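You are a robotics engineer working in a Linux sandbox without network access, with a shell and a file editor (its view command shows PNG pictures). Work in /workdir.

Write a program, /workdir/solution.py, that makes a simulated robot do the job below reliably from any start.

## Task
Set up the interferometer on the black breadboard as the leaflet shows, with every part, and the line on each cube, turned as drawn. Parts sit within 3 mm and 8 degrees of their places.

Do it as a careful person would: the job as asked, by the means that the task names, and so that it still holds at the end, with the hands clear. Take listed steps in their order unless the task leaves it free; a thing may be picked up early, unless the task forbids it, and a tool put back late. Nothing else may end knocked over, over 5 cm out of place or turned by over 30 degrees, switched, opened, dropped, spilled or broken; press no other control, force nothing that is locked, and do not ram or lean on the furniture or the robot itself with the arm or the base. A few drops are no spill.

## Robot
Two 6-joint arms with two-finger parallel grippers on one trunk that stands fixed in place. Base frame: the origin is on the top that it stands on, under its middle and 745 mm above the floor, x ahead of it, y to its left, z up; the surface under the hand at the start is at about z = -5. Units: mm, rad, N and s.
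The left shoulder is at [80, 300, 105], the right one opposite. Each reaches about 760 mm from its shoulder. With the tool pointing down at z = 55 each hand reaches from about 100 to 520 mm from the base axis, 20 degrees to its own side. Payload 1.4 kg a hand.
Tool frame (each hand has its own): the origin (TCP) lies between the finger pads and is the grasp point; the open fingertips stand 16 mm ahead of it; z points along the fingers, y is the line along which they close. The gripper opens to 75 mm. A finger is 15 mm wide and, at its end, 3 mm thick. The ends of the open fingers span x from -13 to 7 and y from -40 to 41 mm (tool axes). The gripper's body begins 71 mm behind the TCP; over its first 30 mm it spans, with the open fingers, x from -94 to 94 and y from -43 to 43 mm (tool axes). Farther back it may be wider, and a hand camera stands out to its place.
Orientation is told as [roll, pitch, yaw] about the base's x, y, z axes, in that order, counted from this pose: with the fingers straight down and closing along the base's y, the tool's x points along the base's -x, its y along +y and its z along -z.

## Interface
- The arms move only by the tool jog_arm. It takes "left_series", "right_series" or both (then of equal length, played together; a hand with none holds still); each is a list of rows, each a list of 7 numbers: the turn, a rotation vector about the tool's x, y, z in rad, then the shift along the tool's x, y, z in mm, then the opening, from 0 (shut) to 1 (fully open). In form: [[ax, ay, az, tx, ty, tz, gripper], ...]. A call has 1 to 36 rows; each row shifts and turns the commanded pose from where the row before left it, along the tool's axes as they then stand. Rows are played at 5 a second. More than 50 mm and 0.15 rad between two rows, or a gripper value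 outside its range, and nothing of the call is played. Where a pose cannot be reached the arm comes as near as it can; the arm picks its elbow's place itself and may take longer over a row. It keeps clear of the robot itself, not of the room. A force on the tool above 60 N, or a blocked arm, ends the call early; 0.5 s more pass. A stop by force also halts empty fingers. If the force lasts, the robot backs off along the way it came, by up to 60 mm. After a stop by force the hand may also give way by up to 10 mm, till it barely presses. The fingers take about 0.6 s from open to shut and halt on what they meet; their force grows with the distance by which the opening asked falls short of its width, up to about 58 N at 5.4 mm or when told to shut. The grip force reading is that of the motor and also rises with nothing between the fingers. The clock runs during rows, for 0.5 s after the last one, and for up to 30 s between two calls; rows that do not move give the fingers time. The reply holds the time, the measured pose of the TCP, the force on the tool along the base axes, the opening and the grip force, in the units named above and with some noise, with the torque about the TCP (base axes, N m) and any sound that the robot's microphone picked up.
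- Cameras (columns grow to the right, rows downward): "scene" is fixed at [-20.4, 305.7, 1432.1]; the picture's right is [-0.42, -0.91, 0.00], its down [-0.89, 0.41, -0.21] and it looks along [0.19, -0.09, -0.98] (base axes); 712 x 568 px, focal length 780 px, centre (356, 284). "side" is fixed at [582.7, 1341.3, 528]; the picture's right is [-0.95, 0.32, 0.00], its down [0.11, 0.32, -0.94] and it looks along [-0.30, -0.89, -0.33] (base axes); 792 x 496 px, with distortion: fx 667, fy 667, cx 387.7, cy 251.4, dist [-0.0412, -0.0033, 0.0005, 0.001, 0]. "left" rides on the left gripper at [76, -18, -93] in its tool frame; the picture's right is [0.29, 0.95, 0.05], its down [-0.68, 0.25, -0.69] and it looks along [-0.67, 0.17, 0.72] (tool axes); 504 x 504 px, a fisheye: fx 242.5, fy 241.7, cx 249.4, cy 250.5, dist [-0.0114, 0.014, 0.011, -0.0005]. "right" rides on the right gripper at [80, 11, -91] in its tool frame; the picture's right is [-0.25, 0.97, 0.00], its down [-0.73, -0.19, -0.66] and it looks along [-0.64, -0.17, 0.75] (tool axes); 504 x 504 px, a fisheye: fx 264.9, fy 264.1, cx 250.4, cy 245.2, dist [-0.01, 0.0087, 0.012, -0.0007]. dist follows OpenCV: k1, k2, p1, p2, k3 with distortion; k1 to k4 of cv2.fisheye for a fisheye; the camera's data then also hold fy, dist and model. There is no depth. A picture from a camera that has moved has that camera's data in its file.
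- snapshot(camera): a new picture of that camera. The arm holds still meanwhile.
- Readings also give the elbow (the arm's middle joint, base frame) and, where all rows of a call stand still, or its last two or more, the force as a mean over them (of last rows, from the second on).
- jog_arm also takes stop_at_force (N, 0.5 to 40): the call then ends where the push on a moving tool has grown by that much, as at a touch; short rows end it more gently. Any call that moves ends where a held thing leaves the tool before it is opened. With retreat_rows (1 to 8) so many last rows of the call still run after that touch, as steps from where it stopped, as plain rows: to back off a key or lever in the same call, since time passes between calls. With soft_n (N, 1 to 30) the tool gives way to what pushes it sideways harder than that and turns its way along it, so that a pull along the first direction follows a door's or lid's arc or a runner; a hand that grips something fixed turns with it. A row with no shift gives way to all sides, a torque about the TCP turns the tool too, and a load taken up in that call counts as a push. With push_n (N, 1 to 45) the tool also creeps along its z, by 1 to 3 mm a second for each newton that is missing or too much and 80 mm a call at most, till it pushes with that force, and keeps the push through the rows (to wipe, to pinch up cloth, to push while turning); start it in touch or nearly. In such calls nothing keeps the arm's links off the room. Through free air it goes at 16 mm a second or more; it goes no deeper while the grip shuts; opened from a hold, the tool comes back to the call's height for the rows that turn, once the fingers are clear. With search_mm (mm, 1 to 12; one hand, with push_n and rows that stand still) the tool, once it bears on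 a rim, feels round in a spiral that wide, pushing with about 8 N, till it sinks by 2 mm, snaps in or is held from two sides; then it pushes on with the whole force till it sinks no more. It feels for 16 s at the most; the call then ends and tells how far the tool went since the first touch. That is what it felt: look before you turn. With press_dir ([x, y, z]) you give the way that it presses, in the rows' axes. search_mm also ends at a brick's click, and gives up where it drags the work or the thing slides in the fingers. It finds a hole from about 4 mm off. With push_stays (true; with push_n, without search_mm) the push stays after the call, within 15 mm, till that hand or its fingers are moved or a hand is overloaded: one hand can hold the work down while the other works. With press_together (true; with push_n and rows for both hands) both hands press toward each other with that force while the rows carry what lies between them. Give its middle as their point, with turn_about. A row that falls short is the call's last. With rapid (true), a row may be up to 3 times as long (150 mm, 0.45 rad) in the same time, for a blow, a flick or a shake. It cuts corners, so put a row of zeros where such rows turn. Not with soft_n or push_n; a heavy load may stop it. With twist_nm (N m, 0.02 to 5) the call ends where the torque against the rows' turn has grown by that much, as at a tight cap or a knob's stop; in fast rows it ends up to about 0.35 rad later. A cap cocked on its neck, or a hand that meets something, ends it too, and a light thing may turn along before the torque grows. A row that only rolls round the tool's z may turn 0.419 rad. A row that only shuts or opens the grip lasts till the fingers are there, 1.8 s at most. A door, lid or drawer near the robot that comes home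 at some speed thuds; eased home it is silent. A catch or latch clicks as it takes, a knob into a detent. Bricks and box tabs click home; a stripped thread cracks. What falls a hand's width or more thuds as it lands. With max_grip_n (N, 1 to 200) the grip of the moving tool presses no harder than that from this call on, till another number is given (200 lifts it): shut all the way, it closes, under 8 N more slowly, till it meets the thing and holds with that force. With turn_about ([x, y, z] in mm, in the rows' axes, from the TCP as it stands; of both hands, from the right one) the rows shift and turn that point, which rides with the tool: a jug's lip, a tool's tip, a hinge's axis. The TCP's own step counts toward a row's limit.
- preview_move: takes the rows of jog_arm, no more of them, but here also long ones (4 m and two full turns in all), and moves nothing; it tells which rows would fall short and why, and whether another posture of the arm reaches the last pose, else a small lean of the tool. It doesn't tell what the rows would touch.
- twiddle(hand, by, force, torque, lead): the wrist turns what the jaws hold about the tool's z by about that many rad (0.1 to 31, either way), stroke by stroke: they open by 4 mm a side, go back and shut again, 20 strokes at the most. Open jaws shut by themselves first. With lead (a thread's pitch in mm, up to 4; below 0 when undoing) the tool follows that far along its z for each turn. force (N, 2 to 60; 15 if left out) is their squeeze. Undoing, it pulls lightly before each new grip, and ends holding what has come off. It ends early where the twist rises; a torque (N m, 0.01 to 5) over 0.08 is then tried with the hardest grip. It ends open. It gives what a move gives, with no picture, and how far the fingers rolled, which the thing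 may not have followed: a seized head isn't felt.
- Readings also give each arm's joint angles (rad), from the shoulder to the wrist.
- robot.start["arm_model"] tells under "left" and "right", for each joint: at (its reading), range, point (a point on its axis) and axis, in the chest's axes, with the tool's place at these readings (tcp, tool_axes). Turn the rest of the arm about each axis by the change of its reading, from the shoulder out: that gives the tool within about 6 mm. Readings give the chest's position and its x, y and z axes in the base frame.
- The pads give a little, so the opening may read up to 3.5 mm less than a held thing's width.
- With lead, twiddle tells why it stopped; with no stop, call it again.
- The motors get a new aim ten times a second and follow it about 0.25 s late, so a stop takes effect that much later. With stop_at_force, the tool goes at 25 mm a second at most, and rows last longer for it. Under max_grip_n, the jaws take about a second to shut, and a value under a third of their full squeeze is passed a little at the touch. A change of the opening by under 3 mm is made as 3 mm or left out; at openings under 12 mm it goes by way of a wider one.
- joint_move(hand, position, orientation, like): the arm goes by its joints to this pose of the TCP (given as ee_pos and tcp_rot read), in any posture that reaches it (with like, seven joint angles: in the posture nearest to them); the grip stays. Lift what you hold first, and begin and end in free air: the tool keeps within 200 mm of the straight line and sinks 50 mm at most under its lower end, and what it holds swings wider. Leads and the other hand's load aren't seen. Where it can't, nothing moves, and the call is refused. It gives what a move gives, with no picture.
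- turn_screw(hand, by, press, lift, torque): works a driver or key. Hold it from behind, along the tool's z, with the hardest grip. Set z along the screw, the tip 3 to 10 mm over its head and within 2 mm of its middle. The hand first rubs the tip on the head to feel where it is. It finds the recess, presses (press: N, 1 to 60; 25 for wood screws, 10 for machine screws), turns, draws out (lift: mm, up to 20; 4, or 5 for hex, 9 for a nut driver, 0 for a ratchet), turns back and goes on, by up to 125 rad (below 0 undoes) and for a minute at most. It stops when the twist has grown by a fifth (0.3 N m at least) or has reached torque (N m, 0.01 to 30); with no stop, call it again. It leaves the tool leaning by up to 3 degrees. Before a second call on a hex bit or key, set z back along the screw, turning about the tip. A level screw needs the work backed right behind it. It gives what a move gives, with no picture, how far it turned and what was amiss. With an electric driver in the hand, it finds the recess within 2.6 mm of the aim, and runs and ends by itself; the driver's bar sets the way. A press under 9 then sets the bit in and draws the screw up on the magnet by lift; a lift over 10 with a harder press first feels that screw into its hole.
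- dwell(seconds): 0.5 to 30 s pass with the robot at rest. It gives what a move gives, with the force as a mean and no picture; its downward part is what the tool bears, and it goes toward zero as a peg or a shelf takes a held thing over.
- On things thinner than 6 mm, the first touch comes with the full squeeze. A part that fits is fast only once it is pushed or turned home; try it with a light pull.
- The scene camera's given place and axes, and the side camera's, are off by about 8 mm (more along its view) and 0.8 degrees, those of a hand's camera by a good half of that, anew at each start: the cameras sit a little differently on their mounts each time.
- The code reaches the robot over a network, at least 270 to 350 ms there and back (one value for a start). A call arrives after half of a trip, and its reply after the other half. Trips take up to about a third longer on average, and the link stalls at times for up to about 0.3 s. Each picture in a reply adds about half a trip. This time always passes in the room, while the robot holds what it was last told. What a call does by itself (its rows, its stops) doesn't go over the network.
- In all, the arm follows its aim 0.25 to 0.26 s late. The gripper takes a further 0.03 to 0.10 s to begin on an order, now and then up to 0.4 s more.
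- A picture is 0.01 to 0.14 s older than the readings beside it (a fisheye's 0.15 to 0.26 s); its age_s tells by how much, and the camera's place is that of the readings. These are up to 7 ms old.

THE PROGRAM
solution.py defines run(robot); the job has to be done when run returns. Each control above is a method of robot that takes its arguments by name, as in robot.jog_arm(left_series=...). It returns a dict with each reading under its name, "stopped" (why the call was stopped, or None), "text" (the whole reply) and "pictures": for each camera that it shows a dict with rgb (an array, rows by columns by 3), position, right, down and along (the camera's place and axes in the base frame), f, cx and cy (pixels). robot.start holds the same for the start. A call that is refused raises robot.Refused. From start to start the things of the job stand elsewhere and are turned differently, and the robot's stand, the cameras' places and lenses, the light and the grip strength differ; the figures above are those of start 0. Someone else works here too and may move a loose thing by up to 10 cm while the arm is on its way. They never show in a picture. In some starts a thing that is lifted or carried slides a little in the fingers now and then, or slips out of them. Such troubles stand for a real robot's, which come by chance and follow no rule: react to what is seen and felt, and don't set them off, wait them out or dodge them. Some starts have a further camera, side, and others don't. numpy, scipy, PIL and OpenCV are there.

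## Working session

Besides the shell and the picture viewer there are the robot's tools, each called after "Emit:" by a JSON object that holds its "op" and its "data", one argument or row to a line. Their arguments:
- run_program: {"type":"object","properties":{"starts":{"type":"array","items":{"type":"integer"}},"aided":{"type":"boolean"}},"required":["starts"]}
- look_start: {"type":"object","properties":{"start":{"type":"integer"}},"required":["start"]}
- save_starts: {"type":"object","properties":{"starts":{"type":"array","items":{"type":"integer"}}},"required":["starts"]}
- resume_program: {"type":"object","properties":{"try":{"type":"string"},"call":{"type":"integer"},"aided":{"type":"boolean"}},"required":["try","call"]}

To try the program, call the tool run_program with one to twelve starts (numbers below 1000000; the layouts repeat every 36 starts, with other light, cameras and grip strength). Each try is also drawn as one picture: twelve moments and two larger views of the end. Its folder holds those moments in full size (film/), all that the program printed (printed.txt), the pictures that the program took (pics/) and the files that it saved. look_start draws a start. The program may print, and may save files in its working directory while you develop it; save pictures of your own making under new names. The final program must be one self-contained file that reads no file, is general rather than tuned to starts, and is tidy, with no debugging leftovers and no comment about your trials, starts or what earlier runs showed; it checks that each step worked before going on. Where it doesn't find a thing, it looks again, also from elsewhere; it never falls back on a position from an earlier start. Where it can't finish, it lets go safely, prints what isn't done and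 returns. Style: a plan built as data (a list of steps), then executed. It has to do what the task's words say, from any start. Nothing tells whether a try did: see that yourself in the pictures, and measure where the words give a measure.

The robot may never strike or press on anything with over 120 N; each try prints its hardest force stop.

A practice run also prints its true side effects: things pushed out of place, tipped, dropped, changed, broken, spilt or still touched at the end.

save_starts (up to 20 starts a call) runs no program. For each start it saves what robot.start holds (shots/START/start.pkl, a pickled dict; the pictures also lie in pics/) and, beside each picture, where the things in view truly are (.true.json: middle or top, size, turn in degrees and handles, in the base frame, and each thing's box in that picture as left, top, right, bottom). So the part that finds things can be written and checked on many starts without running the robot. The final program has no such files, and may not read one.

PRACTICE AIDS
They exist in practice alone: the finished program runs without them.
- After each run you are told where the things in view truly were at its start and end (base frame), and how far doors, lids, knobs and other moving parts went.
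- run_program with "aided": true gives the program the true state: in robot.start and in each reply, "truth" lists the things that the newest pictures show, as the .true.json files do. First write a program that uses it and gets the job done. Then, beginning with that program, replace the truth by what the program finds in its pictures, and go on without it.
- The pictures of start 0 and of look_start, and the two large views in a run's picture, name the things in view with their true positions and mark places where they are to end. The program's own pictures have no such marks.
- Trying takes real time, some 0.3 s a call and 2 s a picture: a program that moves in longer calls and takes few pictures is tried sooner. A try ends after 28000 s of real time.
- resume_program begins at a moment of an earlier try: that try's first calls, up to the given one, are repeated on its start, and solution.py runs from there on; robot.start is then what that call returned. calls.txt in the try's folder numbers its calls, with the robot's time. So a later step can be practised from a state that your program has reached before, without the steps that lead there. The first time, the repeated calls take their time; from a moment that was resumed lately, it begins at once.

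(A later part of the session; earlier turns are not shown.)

View /workdir/v/a.png

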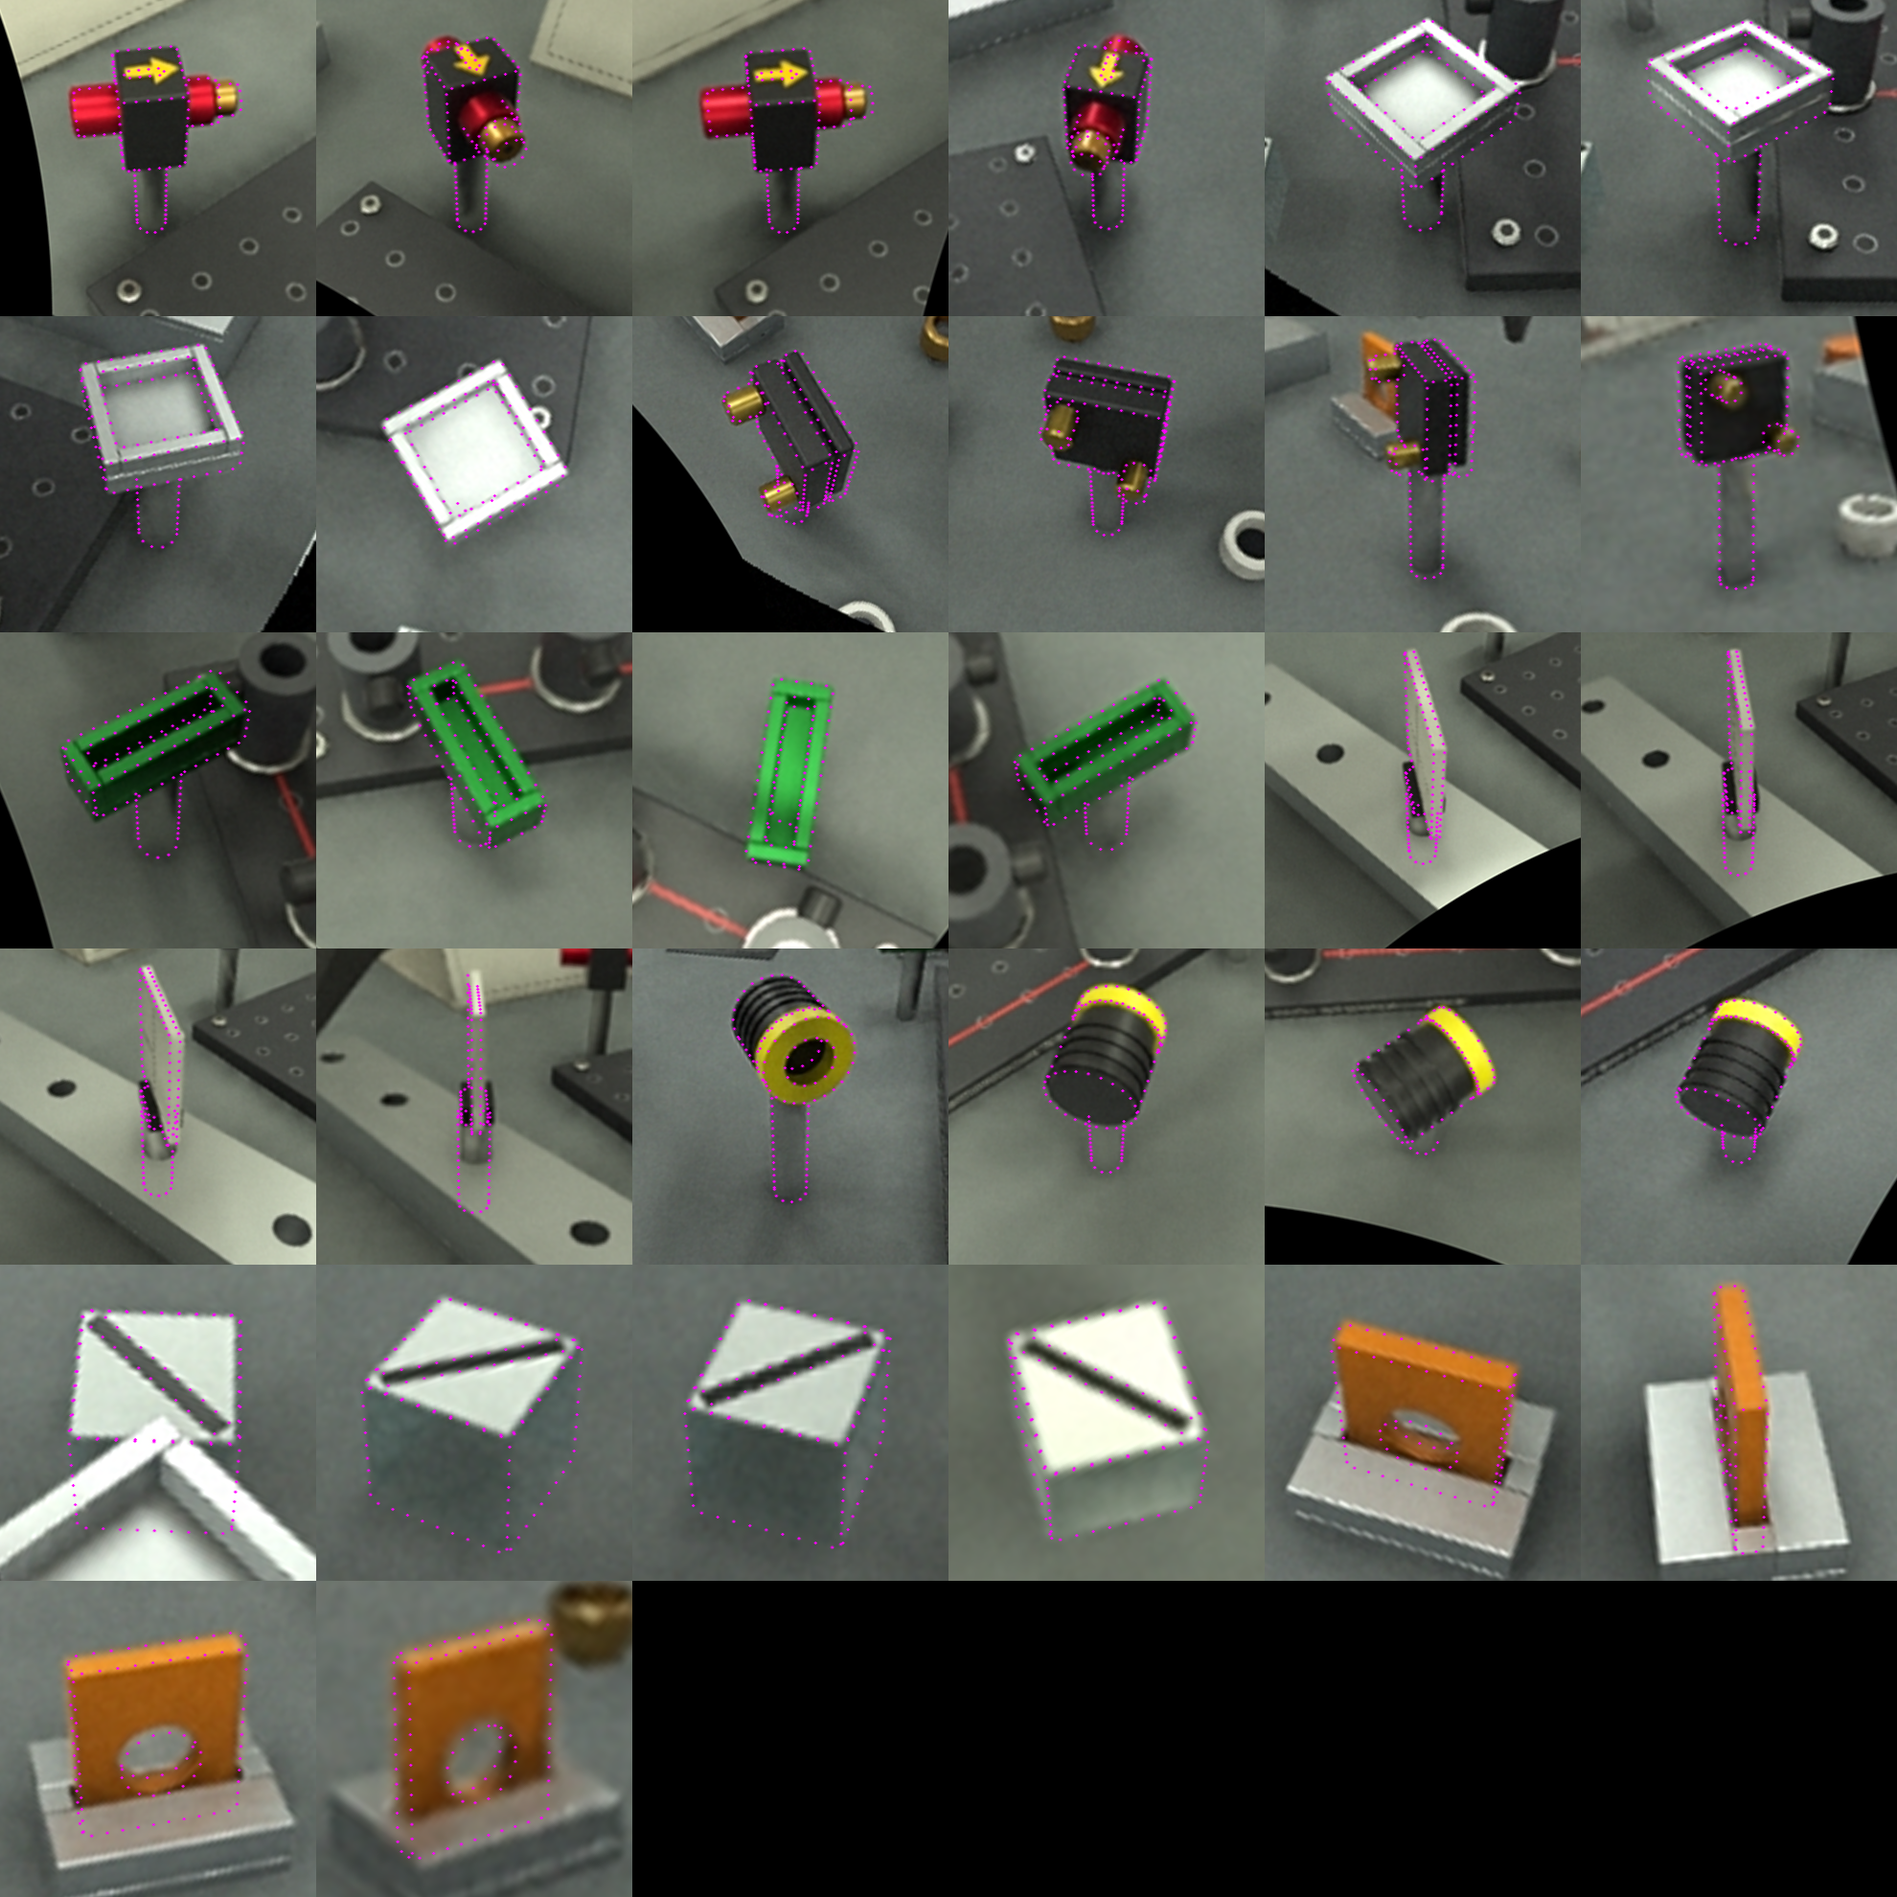

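```bash
cd /workdir && ls && wc -l src/*.py && cat build.sh recorder.py
```

```text
afit.py
bfit.py
boards.pkl
build.sh
cam.py
crops.py
dev.py
e2.py
e3.py
e4.py
kin.py
lf.py
lib.py
pics
recorder.py
res.pkl
runs
sg20.pkl
sg24.pkl
shots
solution.py
src
start0
t1.py
t2.py
t3.py
t4.py
t5.py
tab.py
v
w20.pkl
w24.pkl
world.py
   93 src/a_geometry.py
  115 src/b_shapes.py
   26 src/b_shapes_kit.py
   91 src/c_kinematics.py
   16 src/c_kinematics_hand.py
  113 src/d_camera.py
  186 src/e_board.py
   96 src/f_match.py
  736 total
#!/bin/bash
# lib.py = all modules; solution.py = lib + optional dev tail
cd /workdir; cat src/*.py > lib.py
if [ -n "$1" ]; then cat lib.py recorder.py "$@" > solution.py; else cp lib.py solution.py; fi
import pickle
class Rec:
    def __init__(s,robot):
        s.r=robot;s.start=robot.start;s.Refused=robot.Refused;s.log=[('start',{},robot.start)]
    def __getattr__(s,n):
        def f(**k):
            r=getattr(s.r,n)(**k);s.log.append((n,k,r));return r
        return f
    def save(s): pickle.dump(s.log,open('log.pkl','wb'))
```

```bash
cd /workdir && cat src/a_geometry.py src/b_shapes.py src/b_shapes_kit.py
```

```text
"""Set up the two path interferometer on the breadboard, as its leaflet shows.

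The arms and cameras are calibrated on the breadboard's grid of holes. The parts are found
by fitting their shapes to the pictures. Then each step of PLAN carries one part to its seat.
Units: mm, rad, N. Poses are 4 x 4 matrices in the base frame unless said otherwise.
"""
import itertools
from collections import namedtuple
from functools import cached_property

import cv2
import numpy as np
from numpy.linalg import inv, norm
from scipy import ndimage
from scipy.optimize import least_squares
from scipy.spatial.transform import Rotation

# ---------------------------------------------------------------- geometry

DEG = np.pi / 180
EX, EY, EZ = np.eye(3)


def pose(turn=(0, 0, 0), at=(0, 0, 0)):
    """Pose, or array of poses, from rotation vectors and positions."""
    turn, at = np.broadcast_arrays(np.asarray(turn, float), np.asarray(at, float))
    T = np.zeros(turn.shape[:-1] + (4, 4))
    R = Rotation.from_rotvec(turn.reshape(-1, 3).copy()).as_matrix()
    T[..., :3, :3] = R.reshape(turn.shape[:-1] + (3, 3))
    T[..., :3, 3] = at
    T[..., 3, 3] = 1
    return T


def spin(axis, angle):
    return pose(np.multiply.outer(angle, axis))


def shift(x=0, y=0, z=0):
    return pose(at=np.stack(np.broadcast_arrays(x, y, z), -1))


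def upright(at, yaw):
    return pose(np.multiply.outer(yaw, EZ), at)


def turn_of(T):
    R = T[..., :3, :3]
    return Rotation.from_matrix(R.reshape(-1, 3, 3)).as_rotvec().reshape(R.shape[:-1])


def nudge(x):
    return pose(x[..., :3], x[..., 3:])


def nudge_of(T):
    return np.concatenate([turn_of(T), T[..., :3, 3]], -1)


def yaw_of(T):
    return np.arctan2(T[..., 1, 0], T[..., 0, 0])


def lean_of(T):
    return np.arccos(np.clip(T[..., 2, 2], -1, 1))


def apply(T, points):
    """Points (n x 3, or a single one) moved by one pose or by each of an array of poses."""
    points = np.asarray(points, float)
    if points.ndim == 1:
        return T[..., :3, :3] @ points + T[..., :3, 3]
    return points @ np.swapaxes(T[..., :3, :3], -1, -2) + T[..., None, :3, 3]


def about(point, T):
    """The motion T, made about a point instead of the origin."""
    return pose(at=point) @ T @ pose(at=-np.asarray(point, float))


def unit(v):
    return v / (norm(v, axis=-1, keepdims=True) + 1e-12)


def wrap(angle, period=2 * np.pi):
    return (angle + period / 2) % period - period / 2


def grid(*ranges):
    """All combinations of the given values, one to a row."""
    return np.stack(np.meshgrid(*ranges, indexing="ij"), -1).reshape(-1, len(ranges)).astype(float)


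# ---------------------------------------------------------------- shapes

def spaced(low, high, gap):
    count = max(1, int(round((high - low) / gap)))
    return low + (np.arange(count) + 0.5) * (high - low) / count


class Solid:
    """A box or, with round=True, a cylinder about its own z; it is a cavity if paint is None."""

    def __init__(self, T, half, paint, round=False):
        self.T, self.half, self.paint, self.round = T, np.array(half, float), paint, round

    def distance(self, points):
        p = np.abs((points - self.T[:3, 3]) @ self.T[:3, :3])
        x, y, z = p[..., 0] - self.half[0], p[..., 1] - self.half[1], p[..., 2] - self.half[2]
        if self.round:
            x, y = np.hypot(p[..., 0], p[..., 1]) - self.half[0], -np.inf
        outside = np.sqrt(np.maximum(x, 0) ** 2 + np.maximum(y, 0) ** 2 + np.maximum(z, 0) ** 2)
        return outside + np.minimum(np.maximum(np.maximum(x, y), z), 0)

    def placed(self, pieces):
        points = np.vstack([p for p, _ in pieces])
        directions = np.vstack([np.broadcast_to(d, p.shape) for p, d in pieces])
        return apply(self.T, points), directions @ self.T[:3, :3].T

    def ring(self, gap):
        angle = spaced(0, 2 * np.pi, min(gap / self.half[0], 0.8))
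        return np.c_[np.cos(angle), np.sin(angle), 0 * angle]

    def edges(self, gap):
        """Points on the sharp edges, with the edges' directions."""
        ends = [[-h, h] if h > 0.4 else [0] for h in self.half]
        if self.round:
            ring = self.ring(gap)
            return self.placed([(ring * self.half[0] + z * EZ, np.cross(EZ, ring)) for z in ends[2]])
        return self.placed([(grid(*ends[:i], spaced(-h, h, gap), *ends[i + 1:]), np.eye(3)[i])
                            for i, h in enumerate(self.half) if h > 1.6])

    def outline(self, eye, gap):
        """The same for a cylinder's two sides, as seen from the eye."""
        towards = apply(inv(self.T), eye)
        spread = np.arccos(min(1, self.half[0] / (norm(towards[:2]) + 1e-9)))
        along = np.outer(spaced(-self.half[2], self.half[2], gap), EZ)
        angles = np.arctan2(towards[1], towards[0]) + np.array([-spread, spread])
        return self.placed([(along + apply(spin(EZ, a), EX * self.half[0]), EZ) for a in angles])

    def faces(self, gap):
        """Points on the faces, with their outward normals."""
        spans = [spaced(-h, h, gap) for h in self.half]
        flats = [(grid(*spans[:i], [side * h], *spans[i + 1:]), side * np.eye(3)[i])
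                 for i, h in enumerate(self.half) for side in (-1, 1)]
        if not self.round:
            return self.placed(flats)
        ring = self.ring(gap)
        return self.placed([(p[norm(p[:, :2], axis=1) < self.half[0] - 1], n) for p, n in flats[4:]]
                           + [(ring * self.half[0] + z * EZ, ring) for z in spans[2]])


def box(x, y, z, paint, turn=(0, 0, 0)):
    """Each extent is a (low, high) pair or, if it is centred, a length."""
    spans = np.array([s if np.ndim(s) else (-s / 2, s / 2) for s in (x, y, z)], float)
    return Solid(pose(turn) @ pose(at=spans.mean(1)), np.ptp(spans, axis=1) / 2, paint)


def barrel(x, radius, paint, y=0, z=70):
    half = [radius, radius, np.ptp(x) / 2]
    return Solid(pose(EY * np.pi / 2, [np.mean(x), y, z]), half, paint, round=True)


def pillar(z, radius, paint, x=0, y=0):
    return Solid(shift(x, y, np.mean(z)), [radius, radius, np.ptp(z) / 2], paint, round=True)


class Shape:
    """A thing made of solids, with sample points on its edges and faces."""

    def __init__(self, *solids, gap=3.5):
        self.solids, self.gap = solids, gap
        points, along = (np.vstack(c) for c in zip(*[s.edges(gap) for s in solids]))
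        keep = np.abs(self.distance(points)) < 0.2
        self.edge_points, self.edge_along = points[keep], along[keep]
        faces = [(*s.faces(1.2 * gap), s.paint) for s in solids if s.paint]
        points = np.vstack([p for p, _, _ in faces])
        normals = np.vstack([n for _, n, _ in faces])
        paints = np.concatenate([[paint] * len(p) for p, _, paint in faces])
        keep = (self.distance(points + 0.3 * normals) > 0.2) & (self.distance(points - 0.1 * normals) < 0)
        self.skin, self.normals, self.paints = points[keep], normals[keep], paints[keep]
        self.low, self.high = self.edge_points.min(0), self.edge_points.max(0)
        self.middle = (self.low + self.high) / 2
        self.radius = norm(self.high - self.low) / 2

    def distance(self, points):
        """Signed distance from the surface; a cavity cuts the solids listed before it."""
        d = np.inf
        for solid in self.solids:
            d = np.minimum(d, solid.distance(points)) if solid.paint else np.maximum(d, -solid.distance(points))
        return d

    def hides(self, points, eye):
        """Which points on or near the shape it hides from the eye."""
        steps = np.geomspace(1.2, 2 * self.radius, 16)
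        return self.distance(points[:, None] + unit(eye - points)[:, None] * steps[:, None]).min(1) < -0.12

    def seen_from(self, eye):
        """Visible edge points, their directions, visible face points and their paints."""
        sides = [s.outline(eye, self.gap) for s in self.solids if s.round and s.paint]
        points = np.vstack([self.edge_points] + [p for p, _ in sides])
        along = np.vstack([self.edge_along] + [a for _, a in sides])
        edge = ~self.hides(points, eye) & (np.abs(np.sum(unit(eye - points) * along, 1)) < 0.95)
        face = np.sum(unit(eye - self.skin) * self.normals, 1) > 0.3
        face[face] = ~self.hides(self.skin[face], eye)
        return points[edge], along[edge], self.skin[face], self.paints[face]


# The kit at nominal size. Each part's origin is under its foot and its x is its optical axis.
POST_RADIUS = 6.35


def post(top):
    return pillar((0, top), POST_RADIUS, "steel")


SHAPES = {
    "laser": Shape(post(52), box(22, 26, (52, 85), "black"), barrel((-25, 23), 8, "red"),
                   barrel((23, 31), 5.5, "brass"), box((-8, 5), 3.5, (85, 85.3), "yellow")),
    "lens": Shape(post(53), barrel((-5, 5), 18, "blue"), barrel((-5, 5), 12, None)),
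    "mirror": Shape(post(52), box((-6, 2), 36, (52, 88), "black"), box((4, 10), 36, (52, 88), "black"),
                    barrel((10, 12.5), 12.7, "steel"), barrel((-16, -6), 4.5, "brass", 12, 82),
                    barrel((-16, -6), 4.5, "brass", -12, 58)),
    "trap": Shape(post(58), barrel((-16, 10), 14, "black"), barrel((10, 16), 14.5, "yellow"),
                  barrel((6, 16), 8, None)),
    "platform": Shape(post(52), box(34.6, 34.6, (51.3, 63.3), "alloy"), box(26.6, 26.6, (57.3, 63.3), None)),
    "plate holder": Shape(post(48), box(15, 45, (47, 61), "green"), box(7, 37, (52, 61), None)),
    "screen": Shape(post(44), box(10, 18, (44, 50), "black"), box(3, 48, (48, 94), "card")),
    "cube": Shape(box(25.4, 25.4, (0, 25.4), "glass"), box(25, 25, (25.4, 25.6), "white"),
                  box(31, 3, (25.6, 25.8), "ink", EZ * 45 * DEG), gap=2.8),
    "plate": Shape(box(6, 36, (0, 46), "orange"), barrel((-3, 3), 9, None, z=18)),
}
```

```bash
cd /workdir && cat src/c_kinematics.py src/c_kinematics_hand.py src/d_camera.py
```

```text
# ---------------------------------------------------------------- kinematics

# The arm with all angles zero: upper arm upright, forearm and tool straight ahead.
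SHOULDER, UPPER_ARM, FOREARM, WRIST = 20, 264, (245, 60), 74
WRIST_TO_TCP = np.array([44, 0, 166.2])
JOINT_AXES = np.array([EZ, EY, EY, EY, EZ, EX])
JOINT_POINTS = np.cumsum([[0, 0, 0], [SHOULDER, 0, 0], [0, 0, UPPER_ARM],
                          [FOREARM[0], 0, FOREARM[1]], [WRIST, 0, 0], [0, 0, 0]], axis=0)
TOOL_AT_ZERO = pose(EY * np.pi / 2, JOINT_POINTS[-1]) @ pose(at=WRIST_TO_TCP)
JOINT_LOW = np.array([-2.58, -1.535, -1.535, -1.535, -1.535, -2.059])
JOINT_HIGH = np.array([2.58, 2.059, 1.483, 1.535, 1.535, 2.059])
POINT_DOWN = spin(EY, np.pi)

# How far each joint trails its command, going up and going down, and its gear play.
DRAG_UP = np.array([0.30, 0.62, 0.35, 0.55, 0.55, 0.42]) * DEG
DRAG_DOWN = np.array([-0.23, -0.62, -0.70, -0.55, -0.55, -0.38]) * DEG
PLAY = np.array([0.14, 0.04, 0.02, 0.03, 0.09, 0.04]) * DEG
# Covariance of a calibrated hand camera's pose, and of the scene camera's given pose.
ARM_NOISE = np.diag([0.09 * DEG] * 3 + [0.35] * 3) ** 2
SCENE_NOISE = np.diag([0.6 * DEG] * 3 + [7, 7, 14]) ** 2


def forward(q):
    """Tool pose in the frame of the arm's own foot."""
    T = np.eye(4)
    for i, (axis, point) in enumerate(zip(JOINT_AXES, JOINT_POINTS)):
        step = spin(axis, q[..., i])
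        step[..., :3, 3] = point - step[..., :3, :3] @ point
        T = T @ step
    return T @ TOOL_AT_ZERO


def backward(T):
    """Joint angles for tool poses in the frame of the arm's foot; NaN beyond its reach."""
    wrist = apply(T, -WRIST_TO_TCP)
    swing = np.arctan2(wrist[..., 1], wrist[..., 0])
    R = spin(EZ, -swing) @ T
    yaw = np.arcsin(np.clip(R[..., 1, 2], -1, 1))
    pitch = np.arctan2(-R[..., 2, 2], R[..., 0, 2])
    out = norm(wrist[..., :2], axis=-1) - SHOULDER - WRIST * np.cos(pitch)
    up = wrist[..., 2] + WRIST * np.sin(pitch)
    a, b, c = UPPER_ARM, np.hypot(*FOREARM), np.hypot(out, up)
    with np.errstate(invalid="ignore"):
        shoulder = np.arctan2(out, up) - np.arccos((a * a + c * c - b * b) / (2 * a * c))
        elbow = np.arcsin((a * a + b * b - c * c) / (2 * a * b)) + np.arctan2(*FOREARM[::-1])
    R = spin(EZ, -yaw) @ spin(EY, -pitch) @ R
    roll = np.arctan2(R[..., 2, 1], R[..., 1, 1])
    return np.stack([swing, shoulder, elbow, pitch - shoulder - elbow, yaw, roll], -1)


def joint_room(q):
    """Angle left to the nearest joint limit or to a stretched elbow; negative if out of reach."""
    room = np.minimum(np.minimum(q - JOINT_LOW, JOINT_HIGH - q).min(-1), (q[..., 2] + 1.12) / 2)
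    return np.nan_to_num(room, nan=-1.0)


class ArmModel:
    """Where tool and hand camera truly are for given motor angles."""

    # Spread of each error: foot tilt, foot shift, joint zeros, wrist sag, camera turn and shift.
    SPREAD = np.r_[[1.2 * DEG] * 2, [0.7] * 3, np.array([1.5, 0.7, 0.7, 2, 2, 3]) * DEG,
                   [0.2 * DEG] * 2, [0.35 * DEG] * 3, [3.5] * 3]
    SAG = np.array([0.32, 0.42]) * DEG

    def __init__(self, foot, mount):
        self.foot = np.asarray(foot, float)
        self.given_mount = mount
        self.set_errors(np.zeros(len(self.SPREAD)))

    def set_errors(self, errors):
        self.errors = errors
        self.base = pose([*errors[:2], 0], self.foot + errors[2:5])
        self.mount = self.given_mount @ pose(errors[13:16], errors[16:19])

    def bend(self, q):
        """Link angles less motor angles: zero errors, and the wrist sagging under the hand."""
        pitch, yaw = q[..., 1:4].sum(-1), q[..., 4]
        sag = self.SAG + self.errors[11:13]
        bend = np.zeros(q.shape) + self.errors[5:11]
        bend[..., 3] += sag[0] * np.cos(pitch)
        bend[..., 4] -= sag[1] * np.sin(pitch) * np.sin(yaw)
        return bend

    def tool(self, q):
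        return self.base @ forward(q + self.bend(q))

    def angles(self, T):
        q = backward(inv(self.base) @ T)
        return q - self.bend(q)


# Sections through a finger, in the tool frame: z, lowest and highest x, thickness.
FINGER = np.array([(15.5, -4, 7, 3), (0, -18, 9.5, 7), (-20, -38, 12.5, 12), (-32, -56, 14, 17),
                   (-52, -100, 17, 25), (-68, -100, 18, 25)])
FULL_OPENING = 75.5


def hand_hulls(opening):
    """Corners of convex pieces that together cover the fingers and the gripper's body."""
    hulls = [grid((-94, 13), (-45, 45), (-85, -66)), grid((-75, -13), (-31, 31), (-150, -85))]
    for side in (-1, 1):
        sections = [grid((back, front), side * (opening / 2 + np.array([0, thick])), [z])
                    for z, back, front, thick in FINGER]
        hulls += [np.vstack(pair) for pair in zip(sections, sections[1:])]
    return hulls


# ---------------------------------------------------------------- pictures

def camera_pose(picture):
    axes = np.array([picture[key] for key in ("right", "down", "along")]).T
    return pose(Rotation.from_matrix(axes).as_rotvec(), picture["position"])


def sample(image, pixels, mode=cv2.INTER_LINEAR):
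    """Image values at an array of pixel positions; zero outside."""
    flat = pixels.reshape(-1, 2)
    width = min(max(len(flat), 1), 4096)
    padded = np.zeros((max(1, -(-len(flat) // width)) * width, 2), np.float32)
    padded[:len(flat)] = flat
    values = cv2.remap(image, padded.reshape(-1, width, 2), None, mode)
    values = values.reshape(len(padded), -1)[:len(flat)]
    return values.reshape(pixels.shape[:-1] + image.shape[2:])


class Lens:
    """Maps points in a camera's own frame to pixels."""

    def __init__(self, picture):
        self.fisheye = picture.get("model") == "fisheye"
        self.focal = np.array([picture["f"], picture.get("fy", picture["f"])], np.float32)
        self.centre = np.array([picture["cx"], picture["cy"]], np.float32)
        self.dist = [float(k) for k in picture.get("dist", np.zeros(5))]
        self.shape = picture["rgb"].shape[:2]

    def project(self, points):
        x, y, z = np.moveaxis(points, -1, 0)
        k = self.dist
        if self.fisheye:
            r = np.sqrt(x * x + y * y) + 1e-9
            t = np.arctan2(r, z)
            t2 = t * t
            gain = t * (1 + t2 * (k[0] + t2 * (k[1] + t2 * (k[2] + t2 * k[3])))) / r
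        else:
            z = np.maximum(z, 1e-3)
            r2 = np.minimum((x * x + y * y) / (z * z), 1)
            gain = (1 + r2 * (k[0] + r2 * (k[1] + r2 * k[4]))) / z
        gain = np.where(z > 1, gain, 1e3)
        return np.stack([x * gain, y * gain], -1) * self.focal + self.centre


def ramp(x, zero, one):
    return np.clip((x - zero) / (one - zero), 0, 1)


class View:
    """A picture with the pose of its camera, and the edges and paints found in it."""

    TABLE = grid(range(120, 520, 20), range(-600, 800, 20), [0])

    def __init__(self, picture, T, covered=()):
        self.rgb = np.ascontiguousarray(picture["rgb"], np.uint8)
        self.lens = Lens(picture)
        self.T = T
        self.valid = np.ones(self.lens.shape, np.float32)
        if self.lens.fisheye:
            labels = cv2.connectedComponents(np.uint8(cv2.blur(self.rgb, (5, 5)).max(2) < 9))[1]
            rim = np.isin(labels, [n for n in labels[[0, 0, -1, -1], [0, -1, 0, -1]] if n])
            self.valid[ndimage.binary_dilation(rim, iterations=7)] = 0
        for corners in covered:
            pixels = self.lens.project(corners)
            cv2.fillConvexPoly(self.valid, cv2.convexHull(np.int32(pixels.clip(-3e3, 3e3).round())), 0)
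        self.valid = cv2.erode(self.valid, np.ones((3, 3)), borderValue=0)

    def project(self, points):
        return self.lens.project((points - self.T[:3, 3]) @ self.T[:3, :3])

    def shows(self, points):
        return sample(self.valid, self.project(points)) > 0.9

    @cached_property
    def balanced(self):
        """The picture divided by the table's colour."""
        colours = sample(self.rgb, self.project(self.TABLE[self.shows(self.TABLE)]))
        if len(colours) < 50:
            colours = self.rgb[self.valid > 0]
        light = colours.sum(1)
        low, high = np.percentile(light, [45, 80])
        return np.float32(self.rgb / (np.median(colours[(light >= low) & (light <= high)], 0) + 1))

    @cached_property
    def tensor(self):
        """Squared colour gradients: xx - yy, 2 xy and xx + yy."""
        image = cv2.GaussianBlur(np.sqrt(self.balanced + 0.05), (0, 0), 0.7)
        gx, gy = (cv2.Scharr(image, -1, *order) / 32 for order in ((1, 0), (0, 1)))
        return np.dstack([np.mean(g, 2) for g in (gx * gx - gy * gy, 2 * gx * gy, gx * gx + gy * gy)])

    @cached_property
    def edges(self):
        """Edge direction as a doubled angle, of length near one on a clear edge."""
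        floor = 0.006 ** 2 + 4 * np.percentile(self.tensor[..., 2][self.valid > 0], 30)
        return np.float32(self.tensor[..., :2] / (self.tensor[..., 2:] + floor) * self.valid[..., None])

    @cached_property
    def paints(self):
        """For each paint, how well each pixel suits it, from 0 to 1."""
        hue, saturation, value = cv2.split(cv2.cvtColor(self.balanced + 0.03, cv2.COLOR_RGB2HSV))

        def tint(middle, width, least=0.4):
            return ramp(np.abs(wrap(hue - middle, 360)), width + 8, width) * ramp(saturation, least / 2, least)

        grey = ramp(saturation, 0.45, 0.25)
        maps = dict(red=tint(355, 14), orange=tint(24, 10), brass=tint(38, 14, 0.35), yellow=tint(52, 12),
                    green=tint(130, 30), blue=tint(212, 18), black=ramp(value, 0.9, 0.62),
                    ink=ramp(value / cv2.dilate(value, np.ones((9, 9))), 0.95, 0.7),
                    white=grey * ramp(value, 1.0, 1.3), alloy=grey * ramp(value, 0.6, 1.0),
                    card=grey * ramp(value, 0.7, 1.1))
        return {paint: np.float32(suits * self.valid) for paint, suits in maps.items()}
```

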